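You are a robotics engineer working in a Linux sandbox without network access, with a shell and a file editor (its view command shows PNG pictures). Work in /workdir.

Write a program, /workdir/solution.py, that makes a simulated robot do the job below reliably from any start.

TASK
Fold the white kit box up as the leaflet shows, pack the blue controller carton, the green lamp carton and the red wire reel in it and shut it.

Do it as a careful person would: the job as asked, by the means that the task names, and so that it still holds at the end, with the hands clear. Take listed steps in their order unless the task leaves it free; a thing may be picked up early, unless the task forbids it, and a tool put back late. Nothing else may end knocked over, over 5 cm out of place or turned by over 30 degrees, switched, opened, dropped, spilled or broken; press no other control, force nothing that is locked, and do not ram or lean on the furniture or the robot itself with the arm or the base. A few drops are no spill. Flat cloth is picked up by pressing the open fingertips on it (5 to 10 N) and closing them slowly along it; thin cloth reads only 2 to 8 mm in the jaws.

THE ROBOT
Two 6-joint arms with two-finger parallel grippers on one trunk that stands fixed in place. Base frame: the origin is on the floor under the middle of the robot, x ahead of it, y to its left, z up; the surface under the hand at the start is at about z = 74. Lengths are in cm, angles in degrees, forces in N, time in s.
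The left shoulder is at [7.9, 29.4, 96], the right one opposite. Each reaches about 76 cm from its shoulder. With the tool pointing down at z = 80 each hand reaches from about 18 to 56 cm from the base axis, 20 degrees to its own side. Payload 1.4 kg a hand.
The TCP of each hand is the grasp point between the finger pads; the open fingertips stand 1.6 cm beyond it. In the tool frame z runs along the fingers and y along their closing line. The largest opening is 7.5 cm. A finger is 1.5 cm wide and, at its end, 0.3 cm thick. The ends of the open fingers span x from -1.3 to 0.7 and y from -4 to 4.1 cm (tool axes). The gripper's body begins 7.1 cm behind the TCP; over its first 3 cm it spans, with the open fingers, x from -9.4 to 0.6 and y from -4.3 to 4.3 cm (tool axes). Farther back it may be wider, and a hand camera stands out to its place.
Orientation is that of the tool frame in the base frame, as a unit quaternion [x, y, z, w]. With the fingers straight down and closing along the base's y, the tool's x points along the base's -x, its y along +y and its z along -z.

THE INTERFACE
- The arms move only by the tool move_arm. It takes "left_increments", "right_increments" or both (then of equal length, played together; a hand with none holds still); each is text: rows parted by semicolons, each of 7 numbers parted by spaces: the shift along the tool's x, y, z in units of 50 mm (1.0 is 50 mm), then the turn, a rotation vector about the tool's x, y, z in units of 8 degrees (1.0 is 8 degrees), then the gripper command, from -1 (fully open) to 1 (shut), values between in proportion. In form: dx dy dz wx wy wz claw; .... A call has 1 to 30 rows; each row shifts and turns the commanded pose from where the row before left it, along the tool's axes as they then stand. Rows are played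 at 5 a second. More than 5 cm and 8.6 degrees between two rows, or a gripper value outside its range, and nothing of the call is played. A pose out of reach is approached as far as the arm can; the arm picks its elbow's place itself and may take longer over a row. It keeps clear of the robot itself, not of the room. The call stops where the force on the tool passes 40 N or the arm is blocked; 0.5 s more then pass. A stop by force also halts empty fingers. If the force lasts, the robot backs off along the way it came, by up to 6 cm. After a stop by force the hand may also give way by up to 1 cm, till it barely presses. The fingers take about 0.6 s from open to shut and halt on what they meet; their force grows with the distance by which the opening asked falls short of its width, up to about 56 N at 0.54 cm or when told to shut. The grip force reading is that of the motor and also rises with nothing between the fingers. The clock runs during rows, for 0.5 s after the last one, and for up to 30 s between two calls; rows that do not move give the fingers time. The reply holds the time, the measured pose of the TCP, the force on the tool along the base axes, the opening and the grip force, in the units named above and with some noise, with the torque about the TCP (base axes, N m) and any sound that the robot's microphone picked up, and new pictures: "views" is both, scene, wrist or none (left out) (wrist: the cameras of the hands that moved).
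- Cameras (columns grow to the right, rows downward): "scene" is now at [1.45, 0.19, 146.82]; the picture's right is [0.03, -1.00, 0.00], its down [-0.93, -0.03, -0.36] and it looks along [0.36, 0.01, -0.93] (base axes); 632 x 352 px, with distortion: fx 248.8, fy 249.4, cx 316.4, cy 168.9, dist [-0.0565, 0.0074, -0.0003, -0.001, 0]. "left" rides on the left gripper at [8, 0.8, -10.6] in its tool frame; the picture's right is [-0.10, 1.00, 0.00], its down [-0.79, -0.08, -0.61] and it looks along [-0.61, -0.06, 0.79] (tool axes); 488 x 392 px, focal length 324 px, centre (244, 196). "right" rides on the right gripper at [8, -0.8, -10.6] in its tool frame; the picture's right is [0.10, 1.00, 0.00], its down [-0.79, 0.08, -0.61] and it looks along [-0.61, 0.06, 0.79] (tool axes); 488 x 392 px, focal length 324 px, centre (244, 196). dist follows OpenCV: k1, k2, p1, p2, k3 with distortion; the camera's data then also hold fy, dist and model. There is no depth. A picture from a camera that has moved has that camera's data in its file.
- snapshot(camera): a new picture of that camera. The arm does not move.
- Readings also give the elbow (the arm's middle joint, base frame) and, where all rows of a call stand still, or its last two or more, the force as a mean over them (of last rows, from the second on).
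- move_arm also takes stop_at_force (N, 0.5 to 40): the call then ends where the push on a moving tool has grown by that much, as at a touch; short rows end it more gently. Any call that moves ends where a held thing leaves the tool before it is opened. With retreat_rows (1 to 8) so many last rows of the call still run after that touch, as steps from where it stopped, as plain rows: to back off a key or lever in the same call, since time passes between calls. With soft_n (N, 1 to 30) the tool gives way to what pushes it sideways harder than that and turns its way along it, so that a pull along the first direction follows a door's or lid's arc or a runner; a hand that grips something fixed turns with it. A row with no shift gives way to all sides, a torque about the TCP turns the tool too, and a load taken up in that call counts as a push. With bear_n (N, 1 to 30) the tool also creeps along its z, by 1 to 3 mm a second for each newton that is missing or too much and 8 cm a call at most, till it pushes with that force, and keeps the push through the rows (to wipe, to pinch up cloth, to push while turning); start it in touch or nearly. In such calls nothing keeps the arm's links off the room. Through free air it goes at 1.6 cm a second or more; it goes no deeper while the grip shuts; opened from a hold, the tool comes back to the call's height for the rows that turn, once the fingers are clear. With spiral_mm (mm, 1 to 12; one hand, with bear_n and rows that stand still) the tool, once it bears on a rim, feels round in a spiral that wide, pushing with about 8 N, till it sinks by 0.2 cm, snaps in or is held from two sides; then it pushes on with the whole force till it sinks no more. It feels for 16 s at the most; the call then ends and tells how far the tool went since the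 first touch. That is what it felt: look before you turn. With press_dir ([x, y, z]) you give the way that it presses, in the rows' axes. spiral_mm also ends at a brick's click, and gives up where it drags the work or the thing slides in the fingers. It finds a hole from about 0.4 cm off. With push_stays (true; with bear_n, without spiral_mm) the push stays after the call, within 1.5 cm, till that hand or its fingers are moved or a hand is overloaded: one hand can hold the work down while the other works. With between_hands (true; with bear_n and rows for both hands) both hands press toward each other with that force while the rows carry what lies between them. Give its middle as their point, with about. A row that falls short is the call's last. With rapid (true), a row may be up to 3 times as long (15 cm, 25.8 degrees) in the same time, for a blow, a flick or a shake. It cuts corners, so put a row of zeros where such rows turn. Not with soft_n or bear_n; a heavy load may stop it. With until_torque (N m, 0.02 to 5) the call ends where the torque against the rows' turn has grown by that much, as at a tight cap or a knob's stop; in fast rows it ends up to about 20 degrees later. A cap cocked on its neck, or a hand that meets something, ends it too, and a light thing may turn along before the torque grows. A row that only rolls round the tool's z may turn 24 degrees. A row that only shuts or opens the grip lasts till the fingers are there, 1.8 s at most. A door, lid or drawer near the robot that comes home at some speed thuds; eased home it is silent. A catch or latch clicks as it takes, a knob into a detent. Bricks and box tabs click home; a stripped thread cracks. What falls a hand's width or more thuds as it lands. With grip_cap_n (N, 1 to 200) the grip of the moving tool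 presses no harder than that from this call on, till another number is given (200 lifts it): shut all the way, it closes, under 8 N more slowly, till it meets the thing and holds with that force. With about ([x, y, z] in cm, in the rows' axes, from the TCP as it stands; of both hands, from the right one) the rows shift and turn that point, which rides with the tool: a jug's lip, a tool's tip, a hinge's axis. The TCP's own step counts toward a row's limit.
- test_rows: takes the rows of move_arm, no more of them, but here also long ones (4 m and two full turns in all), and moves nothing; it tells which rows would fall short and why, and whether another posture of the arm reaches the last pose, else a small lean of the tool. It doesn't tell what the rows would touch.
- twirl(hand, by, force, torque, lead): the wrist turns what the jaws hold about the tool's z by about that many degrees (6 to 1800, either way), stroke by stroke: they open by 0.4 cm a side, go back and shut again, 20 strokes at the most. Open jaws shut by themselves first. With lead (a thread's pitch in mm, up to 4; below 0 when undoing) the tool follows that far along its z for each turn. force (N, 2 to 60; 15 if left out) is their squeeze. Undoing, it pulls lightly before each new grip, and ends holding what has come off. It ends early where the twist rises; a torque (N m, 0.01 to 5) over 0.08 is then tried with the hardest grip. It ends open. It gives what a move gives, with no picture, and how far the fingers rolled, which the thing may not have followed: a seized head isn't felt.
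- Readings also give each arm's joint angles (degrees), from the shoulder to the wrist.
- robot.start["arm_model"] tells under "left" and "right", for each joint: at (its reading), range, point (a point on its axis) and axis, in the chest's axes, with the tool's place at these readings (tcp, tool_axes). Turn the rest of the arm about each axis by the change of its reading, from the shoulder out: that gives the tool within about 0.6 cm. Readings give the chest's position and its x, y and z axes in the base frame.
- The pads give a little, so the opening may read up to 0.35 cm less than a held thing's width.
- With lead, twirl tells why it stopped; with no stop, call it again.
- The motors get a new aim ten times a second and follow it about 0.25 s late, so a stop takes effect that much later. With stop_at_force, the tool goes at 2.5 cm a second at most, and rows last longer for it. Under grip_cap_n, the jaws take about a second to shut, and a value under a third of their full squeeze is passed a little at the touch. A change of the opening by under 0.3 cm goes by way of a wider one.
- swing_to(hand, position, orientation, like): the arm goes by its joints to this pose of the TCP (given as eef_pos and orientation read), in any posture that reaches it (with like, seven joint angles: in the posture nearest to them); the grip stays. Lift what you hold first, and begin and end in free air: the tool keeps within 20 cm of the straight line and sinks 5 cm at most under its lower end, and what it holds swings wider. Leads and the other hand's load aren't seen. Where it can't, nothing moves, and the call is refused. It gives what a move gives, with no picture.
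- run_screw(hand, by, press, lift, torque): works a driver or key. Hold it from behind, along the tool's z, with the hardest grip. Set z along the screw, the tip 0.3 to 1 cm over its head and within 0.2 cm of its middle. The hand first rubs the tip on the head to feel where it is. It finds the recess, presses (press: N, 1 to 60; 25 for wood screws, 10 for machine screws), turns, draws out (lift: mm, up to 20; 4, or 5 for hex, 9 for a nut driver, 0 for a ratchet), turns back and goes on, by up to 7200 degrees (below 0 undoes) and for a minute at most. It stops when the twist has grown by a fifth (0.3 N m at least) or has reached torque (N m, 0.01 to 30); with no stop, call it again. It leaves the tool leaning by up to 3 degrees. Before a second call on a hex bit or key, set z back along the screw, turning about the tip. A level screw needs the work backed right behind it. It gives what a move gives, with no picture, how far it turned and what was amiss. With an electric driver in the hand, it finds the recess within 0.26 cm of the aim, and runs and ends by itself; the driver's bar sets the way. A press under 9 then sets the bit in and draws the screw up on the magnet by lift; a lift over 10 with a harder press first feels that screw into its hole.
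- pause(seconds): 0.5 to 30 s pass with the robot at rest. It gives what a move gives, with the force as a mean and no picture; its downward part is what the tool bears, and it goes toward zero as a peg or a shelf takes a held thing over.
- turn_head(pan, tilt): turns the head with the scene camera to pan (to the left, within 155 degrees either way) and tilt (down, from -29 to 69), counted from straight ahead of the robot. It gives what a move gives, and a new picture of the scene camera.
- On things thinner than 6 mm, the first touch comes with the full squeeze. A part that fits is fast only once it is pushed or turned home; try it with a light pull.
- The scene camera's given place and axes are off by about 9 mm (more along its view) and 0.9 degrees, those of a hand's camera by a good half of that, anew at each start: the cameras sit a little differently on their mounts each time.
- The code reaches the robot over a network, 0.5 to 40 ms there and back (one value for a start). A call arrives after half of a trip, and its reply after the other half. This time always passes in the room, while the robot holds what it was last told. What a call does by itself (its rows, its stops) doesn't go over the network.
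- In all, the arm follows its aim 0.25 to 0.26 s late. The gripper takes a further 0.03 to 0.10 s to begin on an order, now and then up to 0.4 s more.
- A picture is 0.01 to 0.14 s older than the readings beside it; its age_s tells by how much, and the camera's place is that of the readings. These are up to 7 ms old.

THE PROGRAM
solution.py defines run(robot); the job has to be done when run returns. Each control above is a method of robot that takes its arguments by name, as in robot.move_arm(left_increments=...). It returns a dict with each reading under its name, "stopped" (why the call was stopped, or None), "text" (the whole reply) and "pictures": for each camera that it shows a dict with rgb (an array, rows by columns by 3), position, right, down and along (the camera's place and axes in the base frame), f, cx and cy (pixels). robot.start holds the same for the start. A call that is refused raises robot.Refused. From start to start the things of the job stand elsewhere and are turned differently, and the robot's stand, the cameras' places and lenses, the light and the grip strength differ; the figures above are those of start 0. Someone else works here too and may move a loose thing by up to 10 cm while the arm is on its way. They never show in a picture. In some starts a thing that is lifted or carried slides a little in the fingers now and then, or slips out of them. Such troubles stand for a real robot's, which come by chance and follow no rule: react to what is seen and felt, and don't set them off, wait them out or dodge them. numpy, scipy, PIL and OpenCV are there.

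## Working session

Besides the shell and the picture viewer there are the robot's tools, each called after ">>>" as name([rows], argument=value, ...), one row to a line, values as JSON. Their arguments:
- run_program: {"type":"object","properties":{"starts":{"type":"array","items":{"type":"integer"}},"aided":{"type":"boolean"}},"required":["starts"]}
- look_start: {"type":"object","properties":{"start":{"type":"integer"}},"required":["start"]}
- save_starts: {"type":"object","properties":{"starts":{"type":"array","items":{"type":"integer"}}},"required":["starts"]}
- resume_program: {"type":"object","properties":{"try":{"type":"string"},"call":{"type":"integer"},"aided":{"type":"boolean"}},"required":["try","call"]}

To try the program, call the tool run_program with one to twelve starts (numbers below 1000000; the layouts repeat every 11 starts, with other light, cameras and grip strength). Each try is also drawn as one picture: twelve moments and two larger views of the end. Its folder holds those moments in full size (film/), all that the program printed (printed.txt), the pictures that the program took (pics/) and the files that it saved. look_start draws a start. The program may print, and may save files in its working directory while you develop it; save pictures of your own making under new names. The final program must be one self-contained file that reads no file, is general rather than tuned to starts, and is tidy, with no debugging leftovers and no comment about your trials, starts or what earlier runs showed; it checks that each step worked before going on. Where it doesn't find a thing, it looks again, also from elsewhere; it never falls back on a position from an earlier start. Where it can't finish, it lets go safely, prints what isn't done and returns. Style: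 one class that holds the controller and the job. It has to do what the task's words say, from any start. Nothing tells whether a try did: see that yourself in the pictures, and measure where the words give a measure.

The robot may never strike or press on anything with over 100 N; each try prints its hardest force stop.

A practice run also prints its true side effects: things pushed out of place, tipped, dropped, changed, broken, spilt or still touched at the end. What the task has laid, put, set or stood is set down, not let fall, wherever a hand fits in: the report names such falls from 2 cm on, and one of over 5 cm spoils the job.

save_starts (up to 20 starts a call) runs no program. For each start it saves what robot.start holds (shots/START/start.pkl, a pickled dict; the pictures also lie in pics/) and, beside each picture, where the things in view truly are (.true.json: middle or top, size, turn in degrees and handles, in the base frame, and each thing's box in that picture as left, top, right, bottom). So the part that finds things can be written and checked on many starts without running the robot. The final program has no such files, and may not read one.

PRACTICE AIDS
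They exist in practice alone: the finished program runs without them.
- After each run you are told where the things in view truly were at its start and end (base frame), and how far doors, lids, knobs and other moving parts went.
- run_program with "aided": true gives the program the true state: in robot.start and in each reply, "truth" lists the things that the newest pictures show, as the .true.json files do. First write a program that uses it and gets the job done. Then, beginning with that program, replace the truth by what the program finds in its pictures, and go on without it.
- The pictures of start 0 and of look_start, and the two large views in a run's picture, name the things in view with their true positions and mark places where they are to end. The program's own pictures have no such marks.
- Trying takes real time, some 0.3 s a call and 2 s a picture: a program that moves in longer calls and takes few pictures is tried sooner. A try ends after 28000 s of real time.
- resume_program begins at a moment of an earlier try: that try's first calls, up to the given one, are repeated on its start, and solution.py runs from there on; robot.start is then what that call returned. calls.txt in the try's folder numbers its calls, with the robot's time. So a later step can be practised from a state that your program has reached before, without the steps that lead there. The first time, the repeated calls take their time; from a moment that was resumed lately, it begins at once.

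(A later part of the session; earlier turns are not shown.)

```bash
cd /workdir; cat src/d_items.py src/e_fold.py
```

```text
    def locate(self, *names):
        """Find these items from the head, and if need be from other places with the hands."""
        missing = set(names)
        for x, y in ((None, None), (28, 46), (42, 22), (28, 14)):
            cameras = ['scene']
            if x is not None:
                self.travel({hand: (vec(x, y * SIDE[hand], TABLE + 19), tool(-X), OPEN) for hand in HANDS})
                cameras += HANDS
            for camera in cameras:
                view = self.view(camera) if missing else None
                for name in sorted(missing):
                    place = self.find_item(view, name)
                    if place is not None:
                        self.items[name] = place
                        missing.remove(name)
            if not missing:
                return self.retire(*HANDS) if x is not None else None
        raise Trouble('not found: ' + ', '.join(sorted(missing)))

    # ---------------------------------------------------------------- carrying the items

    def grasps(self, name):
        """The hands and axes that can take an item across its width, the most upright first."""
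        x, y, yaw = self.items[name]
        for lean in (0, 8, -8, 16, -16):
            for hand in sorted(HANDS, key=lambda hand: -SIDE[hand] * y):
                inward = unit((self.arm[hand].point[0] - (x, y, 0)) * [1, 1, 0])
                ways = [inward, -X, Y, -Y] if name == REEL else [level(yaw), -level(yaw)]
                for camera in sorted(ways, key=lambda way: -way @ inward):
                    R = tool(camera, camera, lean)
                    if self.reachable(hand, [(vec(x, y, TABLE + z), R) for z in (5, 0.5, 8)], OPEN) == 3:
                        yield hand, R

    def draw_in(self, name):
        """Press on an item that lies too near or too far for a grasp and slide it into reach."""
        p = vec(*self.items[name][:2], TABLE + ITEM_HEIGHT)
        hand = 'left' if p[1] > 0 else 'right'
        way = unit((self.home(hand)[0] + 6 * X - p) * [1, 1, 0]) if p[0] > 35 else X
        for lean in (0, 15, 30):
            for camera in (-X, -Y * SIDE[hand]):
                R = tool(camera, way, lean)
                if self.reachable(hand, [(p + 6 * Z, R), (p, R), (p + 7 * way, R)]) == 3:
                    self.travel({hand: (p + 2 * Z, R, 0)}, height=7, grip_cap_n=200)
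                    asked = self.press(hand, p, R, 7)
                    self.go(hand, *[self.pushing(hand, p + k * way, R, -asked * Z) for k in range(1, 8)])
                    self.go(hand, (p + 7 * way + Z, R), step=0.3)
                    return self.retire(hand)
        raise Trouble(f'the {name} is out of reach')

    def pick(self, name, choose):
        """Take an item. `choose` turns the possible grasps into a hand, its axes and a plan."""
        hand = None
        for _ in range(5):
            before, last = self.items[name], hand
            choice = choose(self.grasps(name))
            hand = choice and choice[0]
            if last not in (None, hand):
                self.retire(last)
            if choice is None:
                self.draw_in(name)
                self.locate(name)
                continue
            hand, R, plan = choice
            self.travel({hand: (vec(*before[:2], TABLE + 6), R, OPEN)}, height=8, grip_cap_n=200)
            seen = self.find_item(self.view(hand), name)
            if seen is None:
                self.retire(hand)
                self.locate(name)
                continue
            self.items[name] = seen
            twist = wrap(2 * (seen[2] - before[2])) / 2
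            if norm((seen - before)[:2]) < 1.2 and abs(twist) < 8:
                break
        else:
            raise Trouble(f'the {name} cannot be taken')
        p, R = vec(*seen[:2], TABLE + 0.45), turn(Z, twist) @ R
        self.settle(hand, p + 2.3 * Z, R)
        self.go(hand, (p, R), stop_at_force=14)
        self.grip(hand, 0, 14)
        if abs(self.width(hand) + 0.1 - ITEMS[name][1]) > 0.45:
            raise Trouble(f'the {name} is not between the fingers')
        return hand, plan

    def release(self, hand, p, R):
        """Set a held item down with the fingertips at p, let go of it and rise."""
        self.move({hand: [(p, R)]}, step=1, stop_at_force=12)
        p, R = self.aim(hand)
        if p[2] > TABLE + 1.6:
            raise Trouble('something is in the way of the item')
        self.grip(hand, min(OPEN, self.width(hand) + 0.9))
        self.go(hand, (p - 2.5 * R[:, 2], R), (p - 2.5 * R[:, 2] + 5 * Z, R), step=2)

    def parking_place(self, name, grasps):
        """A grasp, and a free place for the item beside the working area with the tool's axes there."""
        outline = edge_points(panel_frames(self.box, self.bend), np.arange(0, len(EDGE_POINT), 8))
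        others = [place[:2] for other, place in self.items.items() if other != name]
        for hand, R in grasps:
            axes = turn(Z, 180 - heading(R[:, 0])) @ R
            for y in (38, 41, 44):
                for x in sorted(np.arange(max(self.table_edge + 7, 27), 52), key=lambda x: abs(x - 33)):
                    p = vec(x, y * SIDE[hand], TABLE + 0.55)
                    if (np.linalg.norm(outline - p, axis=1).min() > 7
                            and all(norm(p[:2] - other) > 10 for other in others)
                            and self.reachable(hand, [(p, axes), (p + 8 * Z, axes)]) == 2):
                        return hand, R, (p, axes)
        return None

    def park(self, name):
        hand, (p, R) = self.pick(name, lambda grasps: self.parking_place(name, grasps))
        line = np.linspace(self.items[name][:2], p[:2], 20)
        blocked = any(np.linalg.norm(line - place[:2], axis=1).min() < 9
                      for other, place in self.items.items() if other != name)
        height = 3.2 if blocked else 1.8
        self.travel({hand: (vec(*p[:2], TABLE + height), R, 0)}, height=height)
        self.release(hand, p, R)
        seen = self.find_item(self.view(hand), name)
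        self.retire(hand)
        if seen is None or abs(seen[1]) < 34:
            raise Trouble(f'the {name} has not arrived at the side')
        self.items[name] = seen

    def clear_table(self):
        """Put aside all items that lie where the box is to be worked on."""
        for _ in range(len(self.loose) + 3):
            self.locate(*self.loose)
            near = [name for name in self.loose if abs(self.items[name][1]) < 34]
            if not near:
                return
            self.park(max(near, key=lambda name: abs(self.items[name][1])))
        raise Trouble('the table cannot be cleared')

    # ---------------------------------------------------------------- moving the box

    def slide(self, spots, to):
        """Press on the flat blank at these spots and draw it toward the pose `to`."""
        axes = {hand: tool(-X, SIDE[hand] * Y, 12) for hand in spots}
        self.travel({hand: (spots[hand] + 2 * Z, axes[hand], 0) for hand in spots}, height=7, grip_cap_n=200)
        asked = {hand: self.press(hand, spots[hand], axes[hand], 9) for hand in spots}
        origin, change = self.at(0, 0, 0), to - self.box
        paths = {hand: [] for hand in spots}
        for part in np.linspace(0, 1, int(norm(change[:2]) + abs(change[2]) / 5) + 3):
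            for hand, spot in spots.items():
                p = origin + part * vec(*change[:2], 0) + turn(Z, part * change[2]) @ (spot - origin)
                paths[hand].append(self.pushing(hand, p, axes[hand], -asked[hand] * Z))
        if not self.move(paths, wait=1):
            raise Trouble('the blank does not slide')
        self.move({hand: [(path[-1][0] + (TABLE + 1.3 - path[-1][0][2]) * Z, axes[hand])]
                   for hand, path in paths.items()}, step=0.3)
        self.box = to
        self.retire(*spots)

    def facing_away(self):
        return vec(max(min(36, self.leaflet - 32), self.table_edge + 6), 0, -90)

    def line_up(self, goal):
        """Slide the flat blank one stroke toward a pose: with one hand to shift it, with two to turn it."""
        shift, spin = (goal - self.box)[:2], wrap(goal[2] - self.box[2])
        middle = self.at(0, 0, CARD)
        if norm(shift) > 6 or abs(spin) < 5:
            hand = 'left' if middle[1] > 0 else 'right'
            spot = middle + 4 * unit((self.arm[hand].point[0] - middle) * [1, 1, 0])
            self.slide({hand: spot}, vec(*goal[:2], self.box[2]))
        else:
            spin = spin / np.ceil(abs(spin) / 50)
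            self.slide({hand: middle + 10.5 * SIDE[hand] * level(90 - spin / 2) for hand in HANDS},
                       vec(*goal[:2], self.box[2] + spin))
        self.look(moved=2)

    def carry_path(self, goal):
        """The hand and the poses that take the box, held by an upright side, farthest toward goal."""
        change = vec(*(goal - self.box)[:2], wrap(goal[2] - self.box[2]))
        sides = [side for side in HANDS if self.bend[side + ' side'] > 70]
        best = 0, None, None
        for lean, hand, side, way in product((0, 15, -15, 25, -25), HANDS, sides, (1, -1)):
            path = []
            for part in np.linspace(0, 1, 11):
                x, y, yaw = self.box + part * change
                axes, spot = turn(Z, yaw), vec(-8.65 * SIDE[side], 1.5 * way - 0.05 * lean, 2.7)
                path.append((vec(x, y, TABLE) + axes @ spot, tool(way * axes[:, 1], axes[:, 1], lean)))
            count = self.reachable(hand, path, 3)
            if count > best[0]:
                count = min(count, self.reachable(hand, [(p + 6 * Z, R) for p, R in path], 3))
                best = max(best, (count, hand, path[:count]), key=lambda option: option[0])
            if best[0] == len(path):
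                break
        if best[0] < 2:
            raise Trouble('the box is out of reach')
        return best[1], best[2], self.box + change * (best[0] - 1) / 10

    def carry(self, goal):
        """Take the box by a side and draw it over the table toward a pose."""
        hand, path, _ = self.carry_path(goal)
        self.approach(hand, path[0][0] + 5.5 * Z, path[0][1], 4)
        again, path, end = self.carry_path(goal)
        if again != hand:
            return self.retire(hand)
        self.travel({hand: (path[0][0] + 3.6 * Z, path[0][1], 4)}, height=6)
        self.go(hand, path[0], stop_at_force=12)
        self.grip(hand, 0, 20)
        self.go(hand, *path, step=1.5, angle=5, wait=2)
        self.box = end
        self.grip(hand, 3)
        self.go(hand, (path[-1][0] + 4 * Z, path[-1][1]), step=1.5)
        self.retire(hand)
        self.look(moved=1.5)

    def station(self, goal, slack=2.0):
        """Have the box at this pose, with the items out of its way."""
        self.look()
        for _ in range(12):
            if norm((goal - self.box)[:2]) < slack and abs(wrap(goal[2] - self.box[2])) < 3 * slack:
                return
            self.clear_table()
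            upright = max(self.bend['left side'], self.bend['right side']) > 70
            (self.carry if upright else self.line_up)(goal)
        raise Trouble('the box cannot be brought into place')

    # ---------------------------------------------------------------- folding

    def approach(self, hand, p, R, opening, height=9):
        """Hover at a pose over the box and make sure from there that it still is where it was."""
        before = self.box
        self.travel({hand: (p, R, opening)}, height, grip_cap_n=200)
        self.look(hand)
        if norm((self.box - before)[:2]) > 1.5 or abs(wrap(self.box[2] - before[2])) > 6:
            raise Trouble('the box has moved')

    def hold(self, hand, spot, force, lean):
        """Hold the box down at a spot of its frame with the shut fingers."""
        R = tool(-X, SIDE[hand] * Y, lean)
        self.approach(hand, self.at(*spot[:2], max(7, spot[2] + 4)) - 2 * R[:, 2], R, 0)
        p = self.at(*spot)
        p += self.settle(hand, p + 1.2 * Z, R) * [1, 1, 0]
        return self.press(hand, p, R, force)

    def lift_off(self, hand):
        """Take a hand that has been holding the box down off it and aside."""
        p, R = self.pose(hand)
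        self.go(hand, (p + Z, R), step=0.5)
        self.go(hand, (p + 4 * Z - 3 * R[:, 2], R), step=2)
        self.retire(hand)

    def crease(self, name):
        """Where a panel lying on the table is hinged, its way out, and the way along for the camera."""
        out = self.way(PANELS[name][2])
        along = np.cross(Z, out)
        return self.at(*FOLDS[name].hinge, CARD / 2), out, along if along[0] < 0 else -along

    def follow(self, hand, *steps):
        """Push along a path of (p, R, force), making up for the give of the soft arm."""
        for p, R, force in steps:
            goal = p + FLEX * force * [1, 1, 0]
            for _ in range(4):
                self.go(hand, self.pushing(hand, goal + self.lead[hand], R, force), step=0.7, angle=4)
                miss = (goal - self.pose(hand)[0]) * [1, 1, 0]
                self.lead[hand] = self.lead[hand] + 0.8 * miss * min(1, 2 / norm(miss))
                if norm(self.lead[hand]) > 6:
                    raise Trouble(f'the {hand} hand is held back')
                if norm(miss) < 0.7:
                    break

    def pinch(self, hand, name):
        """Break a crease: one fingertip presses beside it while the other lifts the panel's edge."""
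        length = FOLDS[name].length
        wide = length + 1.5

        def astride(inner, width, lean):
            return inner + width / 2 * raised(out, -lean), tool(along, out, lean)

        hinge, out, along = self.crease(name)
        self.approach(hand, *astride(hinge - 0.7 * out + 7 * Z, wide, 0), wide)
        hinge, out, along = self.crease(name)
        lean = 3.0
        hinge = hinge + CARD / 2 * Z
        hinge += self.settle(hand, *astride(hinge - 0.7 * out + 1.3 * Z, wide, lean)) * [1, 1, 0]
        inner = hinge - 0.7 * out
        push = -self.press(hand, *astride(inner, wide, lean), 24, inner) * Z
        for _ in range(3):
            torque = 100 * np.cross(Z, out) @ self.read[hand + '_torque']
            balance = torque / (self.force(hand)[2] * wide / 2)  # 1: all on the inner tip, -1: the outer
            if 0.2 < balance < 0.85:
                break
            lean += np.clip(2 * (balance - 0.5), -2, 1.2)
            self.go(hand, self.pushing(hand, *astride(inner, wide, lean), push, inner))
        self.go(hand, self.pushing(hand, *astride(inner, length + 0.6, lean), push, inner))
        holding = self.play({hand: [(self.q[hand], 0)]}, wait=3, grip_cap_n=17)
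        while holding and lean > -33 and self.width(hand) > length - 1.5:
            lean -= 4.4
            width = self.width(hand)
            inner = hinge - max(0, width + 0.15 - length) * out
            holding = self.move({hand: [self.pushing(hand, *astride(inner, width, lean), push, inner)]}, angle=1.5)
        self.call('pause', seconds=2)
        self.go(hand, (*astride(hinge - 0.4 * out + 0.9 * Z, wide, lean), wide), step=0.7, wait=2)
        self.go(hand, (hinge + length / 2 * out + 7 * Z, tool(along)))
        self.look(hand, moved=1)

    def slip_under(self, hand, name, depth):
        """Slide the shut fingers along the table under a panel's raised edge."""
        hinge, out, along = self.crease(name)
        R, start = tool(along, out, 42), hinge + (FOLDS[name].length + 1.5) * out + 0.3 * Z
        self.travel({hand: (start + 1.5 * Z, R, 0)}, height=8)
        fix = self.settle(hand, start, R)
        self.go(hand, (start + fix[2] * Z - (1.5 + depth) * out, R), step=0.7)

    def overbend(self, hand, name, peak):
        """Push a panel round its crease to the peak angle and let it spring back."""
        hinge, out, along = self.crease(name)
        length, rest = FOLDS[name].length, self.bend[name]

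        def arc(angle):
            radius = np.interp(angle, [30, 80], [length - 1.1, 1.3 + 0.4 * length])
            normal = raised(out, angle + 90)
            R = tool(along, out, np.interp(angle, [0, 40, 70, 130], [42, 38, 25, 10]))
            p = hinge + radius * raised(out, angle) - 0.3 * normal * (angle > 45)
            return p, R, CREASE_MOMENT / radius * normal * (angle > rest)

        self.slip_under(hand, name, 0.9)
        first = max(65, rest + 15)
        self.go(hand, *[self.pushing(hand, *arc(angle)) for angle in np.arange(20, first, 10)], step=0.7)
        self.follow(hand, *[arc(angle) for angle in np.linspace(first, peak, int((peak - first) / 20) + 2)])
        self.call('pause', seconds=3)
        self.bend[name] = rest_after(peak - 10)
        back = min(70, self.bend[name] - 5)
        R = arc(back)[1]
        self.go(hand, *[arc(angle)[:2] for angle in np.linspace(peak, back, 6)],
                (hinge + 4 * out + 4 * Z, R), step=0.9, angle=5)
        self.go(hand, (hinge + 4 * out + 9 * Z, tool(along, out, 15)))

    def fold_up(self, hand, name):
        """Fold a panel up from the table so that it stays at its angle."""
        fold, holder = FOLDS[name], OTHER[hand]
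        peak = fold.peak
        for _ in range(7):
            if self.bend[name] >= fold.enough:
                return self.retire(hand)
            if self.bend[name] < 10:
                self.pinch(hand, name)
                continue
            self.retire(hand)
            self.hold(holder, (*fold.hold, CARD), 26, 26)
            self.overbend(hand, name, peak)
            self.lift_off(holder)
            self.look(hand, moved=1)
            if self.bend[name] > 40:
                peak = min(175, peak + max(0, fold.enough + 3 - self.bend[name]) / 0.667)
        raise Trouble(f'the {name} does not stay up')

    def fold_side(self, hand):
        self.working = {hand + ' side': (0, 112), hand + ' front ear': (-51, 4), hand + ' back ear': (-51, 4)}
        self.station(self.facing_away(), 4)
        self.fold_up(hand, hand + ' side')

    def turn_ear(self, hand, name, peak):
        """Take an ear from above and swing it inward round its upright crease."""
        _, crease, out, outline = PANELS[name]

        def held(angle, way):
            axes, origin = (part[NAMES.index(name)] for part in panel_frames(self.box, {**self.bend, name: angle}))
            spot = np.sign(outline[0][0]) * 11.4 * X + crease + (3.3 if way < 0 else 4.6) * out
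            return origin + axes @ spot, tool(way * axes @ out)

        angles = np.linspace(self.bend[name], peak, 18)
        count, way = max((self.reachable(hand, [held(angle, way) for angle in angles]), -way) for way in (1, -1))
        way = -way
        if count < 6:
            raise Trouble(f'the {name} is out of reach')
        p, R = held(angles[0], way)
        self.travel({hand: (p + 4.5 * Z, R, 3.5)}, height=8)
        self.go(hand, (p + self.settle(hand, p + 3 * Z, R), R), stop_at_force=12)
        self.grip(hand, 0, 45)
        self.go(hand, *[held(angle, way) for angle in angles[:count]])
        self.call('pause', seconds=1.5)
        self.bend[name] = rest_after(angles[count - 1] - 3)
        self.go(hand, *[held(angle, way) for angle in np.linspace(angles[count - 1], self.bend[name], 6)])
        self.grip(hand, 2.2)
        p, R = self.aim(hand)
        self.go(hand, (p + 3 * Z, R), (p + 7 * Z, R), step=1.5)
        self.look(hand)

    def fold_ears(self, end):
        """Fold in the two ears at one end while the other hand holds the other end down."""
        self.working = {f'{side} {end} ear': (-51, 115) for side in HANDS}
        self.station(LID_TO_RIGHT, 3)
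        hand, spot = ('left', (0, 11, CARD)) if end == 'front' else ('right', (0, -11, CARD))
        self.hold(OTHER[hand], spot, 22, 30)
        for name in self.working:
            peak = 160
            for _ in range(4):
                if self.bend[name] < 84:
                    self.turn_ear(hand, name, peak)
                    peak += 4 * (self.bend[name] > 70)
            if self.bend[name] < 81:
                raise Trouble(f'the {name} does not stay in')
        self.retire(hand)
        self.lift_off(OTHER[hand])
```

```bash
cd /workdir; cat src/f_wall.py src/y_job.py; cat dev/harness.py; cat solution.py; cat dev/ed.py
```

```text
    # ---------------------------------------------------------------- the double front wall

    def raise_wall(self, hand):
        """Stand the front wall up by the edge of the inner wall, and let it sink half way back."""
        hinge, out, along = self.crease('front wall')

        def arc(angle, radius=None):
            radius = radius or np.interp(angle, [0, 30, 100], [9.5, 9, 8.8])
            lean = np.interp(angle, [0, 40, 70, 100], [42, 38, 25, 15])
            return hinge + radius * raised(out, angle), tool(along, out, lean)

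        self.slip_under(hand, 'inner wall', 1.1)
        self.go(hand, *[arc(angle) for angle in range(10, 101, 10)], step=0.7, angle=4, wait=3)
        self.bend['front wall'] = 40
        self.go(hand, *[arc(angle) for angle in (85, 70, 55, 42)], arc(42, 12.5), step=1)
        self.go(hand, (hinge + 9 * out + 14 * Z, tool(along, out, 15)))
        self.look(hand)

    def form_top(self, hand):
        """Crease the narrow wall top: grip down to the front wall, lower it and turn the hand up."""
        hinge, out, along = self.crease('front wall')

        def astride(angle, lean, back=0):
            inner = hinge + 4.3 * raised(out, angle) + CARD / 2 * raised(out, angle + 90)
            width = (hinge + 5.1 * raised(out, angle) - inner) @ raised(out, -lean) + CARD / 2
            R = tool(along, out, lean)
            return inner + width / 2 * raised(out, -lean) - back * R[:, 2], R

        rest = self.bend['front wall']
        lean = 83 - rest
        self.travel({hand: (*astride(rest, lean, 8.5), 3)}, height=11)
        hinge += self.settle(hand, *astride(rest, lean, 7.5))
        self.go(hand, astride(rest, lean), step=1.2, wait=1)
        self.grip(hand, 0, 30)
        for angle, lean, force in ((30, lean, 5), (22, lean, 9), (15, 40, 10), (13, 28, 10), (12, 15, 10),
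                                   (11, 2, 10), (10, -10, 10)):
            self.go(hand, self.pushing(hand, *astride(angle, lean), -force * Z), step=0.5, angle=3)
        self.call('pause', seconds=2)
        self.go(hand, astride(20, -5), astride(35, 0), step=0.7, angle=4)
        self.grip(hand, 3)
        self.bend.update({'front wall': 30, 'wall top': 45})
        self.go(hand, astride(42, -5, 3), astride(42, -10, 8), step=1.2)
        self.go(hand, (hinge + 9 * out + 14 * Z, tool(along, out, 15)))
        self.look(hand)

    def roll_over(self, hand):
        """Hook the inner wall over the ears and close the jaws on the double wall."""
        hinge, out, along = self.crease('front wall')

        def hook(angle, roll, widest=5.5):
            inner = (hinge + 5.1 * raised(out, angle)
                     + 0.7 * raised(out, angle + np.interp(roll, [60, 120, 180], [45, 85, 90]))
                     + np.interp(roll, [30, 90, 180], [3.1, 3.3, 3.9]) * raised(out, angle + roll)
                     + CARD / 2 * raised(out, angle + roll - 90))
            lean = np.interp(roll, [60, 90, 150], [20, 15, 0])
            width = np.interp(roll, [85, 110], [widest, 4.6])
            if roll > 110:
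                width = ((hinge - inner) @ out + CARD / 2) / cos(lean)
            return inner + width / 2 * raised(out, -lean), tool(along, out, lean), width

        angle, roll = self.bend['front wall'] - 8, self.bend['wall top'] + self.bend['inner wall']
        p, R, width = hook(angle, roll)
        self.travel({hand: (p + 3 * Z, R, width)}, height=12)
        hinge += self.settle(hand, p, R)
        upright = max(85, roll + 10)
        self.go(hand, *[hook(*part) for part in np.linspace((angle, roll), (90, upright), 6)], step=0.7)
        for roll in np.linspace(upright, 180, 10)[1:]:
            self.go(hand, hook(90, roll), step=0.6, grip_cap_n=30)
        self.bend.update({'front wall': 90, 'wall top': 80, 'inner wall': 100})
        self.grip(hand, 0, 30)
        for _ in range(8):
            if self.force(hand)[2] < 1.5 or self.width(hand) < 1.1:
                break
            p, R = self.aim(hand)
            self.go(hand, (p + 0.3 * Z, R), wait=3)
        self.grip(hand, 0, 45)

    def latch(self, hand):
        """Rock the clamped double wall inward till its tabs click into the floor."""
        _, out, along = self.crease('front wall')
        self.grip(hand, 0, 25)
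        p = self.aim(hand)[0]
        for lean in (-4, -8, -12, -15, 0, 5, -8, -14, -18):
            if self.heard.count('click') < 2:
                self.go(hand, (p, tool(along, out, lean)), wait=3)
        self.go(hand, (p, tool(along)), wait=2)
        self.grip(hand, 2.6)
        self.go(hand, (p + 4 * Z, tool(along)), step=1)
        self.go(hand, (p + 11 * Z, tool(along)))

    def fold_front(self):
        hand, holder = 'left', 'right'
        self.working = {'front wall': (0, 97), 'inner wall': (0, 130)}
        self.station(LID_TO_RIGHT, 3)
        for _ in range(5):
            if self.bend['inner wall'] < 10:
                self.pinch(hand, 'inner wall')
        self.retire(hand)
        self.hold(holder, (0, 1.5, CARD), 24, 18)
        if self.bend['front wall'] < 25:
            self.raise_wall(hand)
        if self.bend['wall top'] < 25:
            self.form_top(hand)
        self.heard = ''
        self.roll_over(hand)
        self.lift_off(holder)
        self.latch(hand)
        self.look(hand, moved=1)
        self.retire(hand)

    # ---------------------------------------------------------------- the job

    def prepare(self):
        self.persist(self.survey)
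        self.persist(self.calibrate)
        self.locate(*ITEMS)
        self.persist(self.clear_table)
        self.persist(self.station, self.facing_away())
        self.persist(self.calibrate)

    def steps(self):
        return [('make room', self.prepare),
                ('fold the left side', lambda: self.persist(self.fold_side, 'left')),
                ('fold the right side', lambda: self.persist(self.fold_side, 'right')),
                ('fold the front ears', lambda: self.persist(self.fold_ears, 'front')),
                ('fold the back ears', lambda: self.persist(self.fold_ears, 'back')),
                ('fold the double front wall', lambda: self.persist(self.fold_front))]

    def work(self):
        steps = self.steps()
        for done, (_, step) in enumerate(steps):
            try:
                step()
            except (Trouble, self.robot.Refused) as trouble:
                print(f'Stopped: {trouble}. Not done: ' + '; '.join(text for text, _ in steps[done:]) + '.')
                return


def run(robot):
    KitBoxPacker(robot).work()
"""dev wrapper: logs against truth, checkpoints and resume"""
import sys,glob,pickle,time,traceback,os
sys.path.insert(0,'/workdir/dev')
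from box import *
np.set_printoptions(precision=2,suppress=True,linewidth=200)
SH={'left side':'LS','right side':'RS','left front ear':'LF','left back ear':'LB','right front ear':'RF','right back ear':'RB','front wall':'FW','wall top':'WT','inner wall':'IW','back wall':'BW','lid':'LID','left wing':'LW','right wing':'RW','flap':'FL'}
class Dev(KitBoxPacker):
    last={}; until=None; watch=(); verbose=False
    def __init__(s,robot):
        s.f=open('log.txt','a'); s.t0=time.time()
        if 'arm_model' in robot.start and robot.start['clock']<0.01:
            s.n=0; s.T={}; s.stage=0; super().__init__(robot); s.note(robot.start)
        else:
            key=(round(robot.start['clock'],1),tuple(robot.start['left_eef_pos']),tuple(robot.start['right_eef_pos'])); best=None
            for f in sorted(glob.glob('/workdir/runs/*/ck*.key')):
                k=pickle.load(open(f,'rb')); d=abs(k[0]-key[0])+norm(np.subtract(k[1],key[1]))+norm(np.subtract(k[2],key[2]))
                if best is None or d<=best[0]: best=d,f
            assert best[0]<0.6,best
            s.__dict__.update(pickle.load(open(best[1][:-4]+'.pkl','rb'))); s.robot=robot; s.P('resumed',best); s.__dict__.setdefault('lead',{h:np.zeros(3) for h in HANDS}); s.__dict__.setdefault('loose',set(ITEMS)); s.__dict__.setdefault('working',{}); s.bend={k:v*(abs(v)>3.9) for k,v in s.bend.items()}
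    def P(s,*a): print(s.n,*a,file=s.f,flush=True)
    def note(s,r):
        for t in r.get('truth') or []:
            s.T[t['name'].replace('white kit box ','').replace('lid wing','wing').replace('lid flap','flap').replace('white kit box','box')]=t
    def call(s,control,**kw):
        r=super().call(control,**kw); s.last=kw; s.n+=1; s.note(r)
        if control!='snapshot':
            for l in r['text'].split('\n'):
                if not l.startswith(('clock','left_','right_','chest','head pan','left joints','right joints','stops so far')): s.P('  !',l[:170])
        if s.verbose and control!='snapshot': s.rep(sys._getframe(1).f_code.co_name)
        return r
    def rep(s,tag=''):
        st=[f.name for f in traceback.extract_stack() if f.filename.endswith('box.py') and f.name not in('call','play','move','go','persist')]
        b=s.T.get('box'); t=' '
        for h in HANDS:
            p,R=s.pose(h); Rb=turn(Z,s.box[2])
            if p[2]<TABLE+14 and (h+'_increments' in s.last or 'seconds' in s.last or not s.verbose): t+='%s%s F%s w%.1f '%(h[0],((p-s.at(0,0,0))@Rb).round(1),(s.force(h)@Rb).round(0).astype(int),s.width(h))
        s.P('/'.join(st[-2:])+t+' '.join('%s=%.0f'%(SH[k],s.T[k]['now']) for k in s.watch if k in s.T),*(['B%.1f,%.1f,%d t%d'%(*b['centre'][:2],b['yaw'],b['tilt'])] if b else []))
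    def view(s,name):
        v=super().view(name)
        pickle.dump(dict(name=v.name,p=v.p,R=v.R,lens=v.lens,dist=v.dist,mask=v.mask,rgb=v.rgb.astype(np.uint8),colours=s.colours[name],box=s.box,bend=dict(s.bend),T=dict(s.T)),open('v%04d.pkl'%s.n,'wb')); return v
    def compare(s):
        b=s.T.get('box')
        t='box %s'%s.box.round(1)+(' err %s'%vec(*(s.box[:2]-b['centre'][:2]),wrap(s.box[2]-b['yaw'])).round(1) if b else '')
        return t+' '+' '.join('%s=%.0f%s'%(SH[k],v,'(%.0f)'%s.T[k]['now'] if k in s.T and abs(v-s.T[k]['now'])>2.5 else '') for k,v in s.bend.items() if abs(v)>3 or abs(s.T.get(k,{'now':0})['now'])>3)
    def look(s,*a,**kw):
        f=super().look(*a,**kw); s.P('look',''.join(c[0] for c in a),'%.2f'%f.share,s.compare()); return f
    def survey(s):
        super().survey(); s.P('survey',s.compare(),'edge',s.table_edge,'leaflet',s.leaflet)
    def calibrate(s):
        t=time.time(); super().calibrate(); s.P('calibrated',s.compare(),len(s.sightings[-1][1]),'tips',[len(v) for v in s.tips.values()],'%.0fs'%(time.time()-t),*[(s.nominal[h].at-s.arm[h].at).round(1) for h in HANDS])
    def find_item(s,view,name,height=0.):
        p=super().find_item(view,name,height); t=s.T.get(name)
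        s.P('item',name[:4],view.name[0],None if p is None else p.round(1),'' if p is None or not t else 'err %s'%vec(*(p[:2]-t['centre'][:2]),0 if name==REEL else wrap(2*(p[2]-t['yaw']))/2).round(1)); return p
    def persist(s,action,*a,**kw):
        def logged(*a):
            try: return action(*a)
            except Trouble as e:
                s.P('TROUBLE',e,[f.name for f in traceback.extract_tb(e.__traceback__)][1:]); s.rep()
                if getattr(s,'strict',False): raise RuntimeError(e)
                raise
        return super().persist(logged,*a,**kw)
    def mark(s,tag):
        s.call('pause',seconds=0.5); s.P('MARK',tag,'clock',s.read['clock'],'real %.0f'%(time.time()-s.t0))
        pickle.dump((round(s.read['clock'],1),tuple(s.read['left_eef_pos']),tuple(s.read['right_eef_pos'])),open('ck%04d.key'%s.n,'wb'))
        d={k:v for k,v in s.__dict__.items() if k not in('robot','f','t0','until','watch','verbose','strict')}; d['read']={k:v for k,v in s.read.items() if k not in('pictures','truth')}
        pickle.dump(d,open('ck%04d.pkl'%s.n,'wb'))
    def work(s):
        steps=s.steps()
        try:
            while s.stage<min(len(steps),s.until or 99):
                steps[s.stage][1](); s.stage+=1; s.mark('%d %s'%(s.stage,steps[s.stage-1][0]))
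        except Exception as e:
            s.P('FAILED',repr(e)[:100],[(f.name,f.lineno) for f in traceback.extract_tb(e.__traceback__)][-4:]); print('FAILED',str(e)[:80])
import sys; sys.path.insert(0,'/workdir/dev')
from harness import *
def run(robot):
    s=Dev(robot); s.verbose=True; s.strict=True; s.watch=['front wall','wall top','inner wall']; s.until=6
    s.work()
def sub(path, old, new, count=1):
    path='/workdir/'+path
    s=open(path).read(); assert old in s, (path, old[:80]); open(path,'w').write(s.replace(old,new,count))
def method(path, name, new):
    """replace a whole method (or top-level function) by new text"""
    import re
    path='/workdir/'+path
    s=open(path).read(); m=re.search(r'^( *)def %s\('%name,s,re.M); assert m,name
    ind=m.group(1); e=re.search(r'\n\n+(?=%s(def |@|# ---|class |[A-Z]))|\n*\Z'%ind,s[m.start():])
    open(path,'w').write(s[:m.start()]+new.strip('\n')+s[m.start()+e.start():])
```

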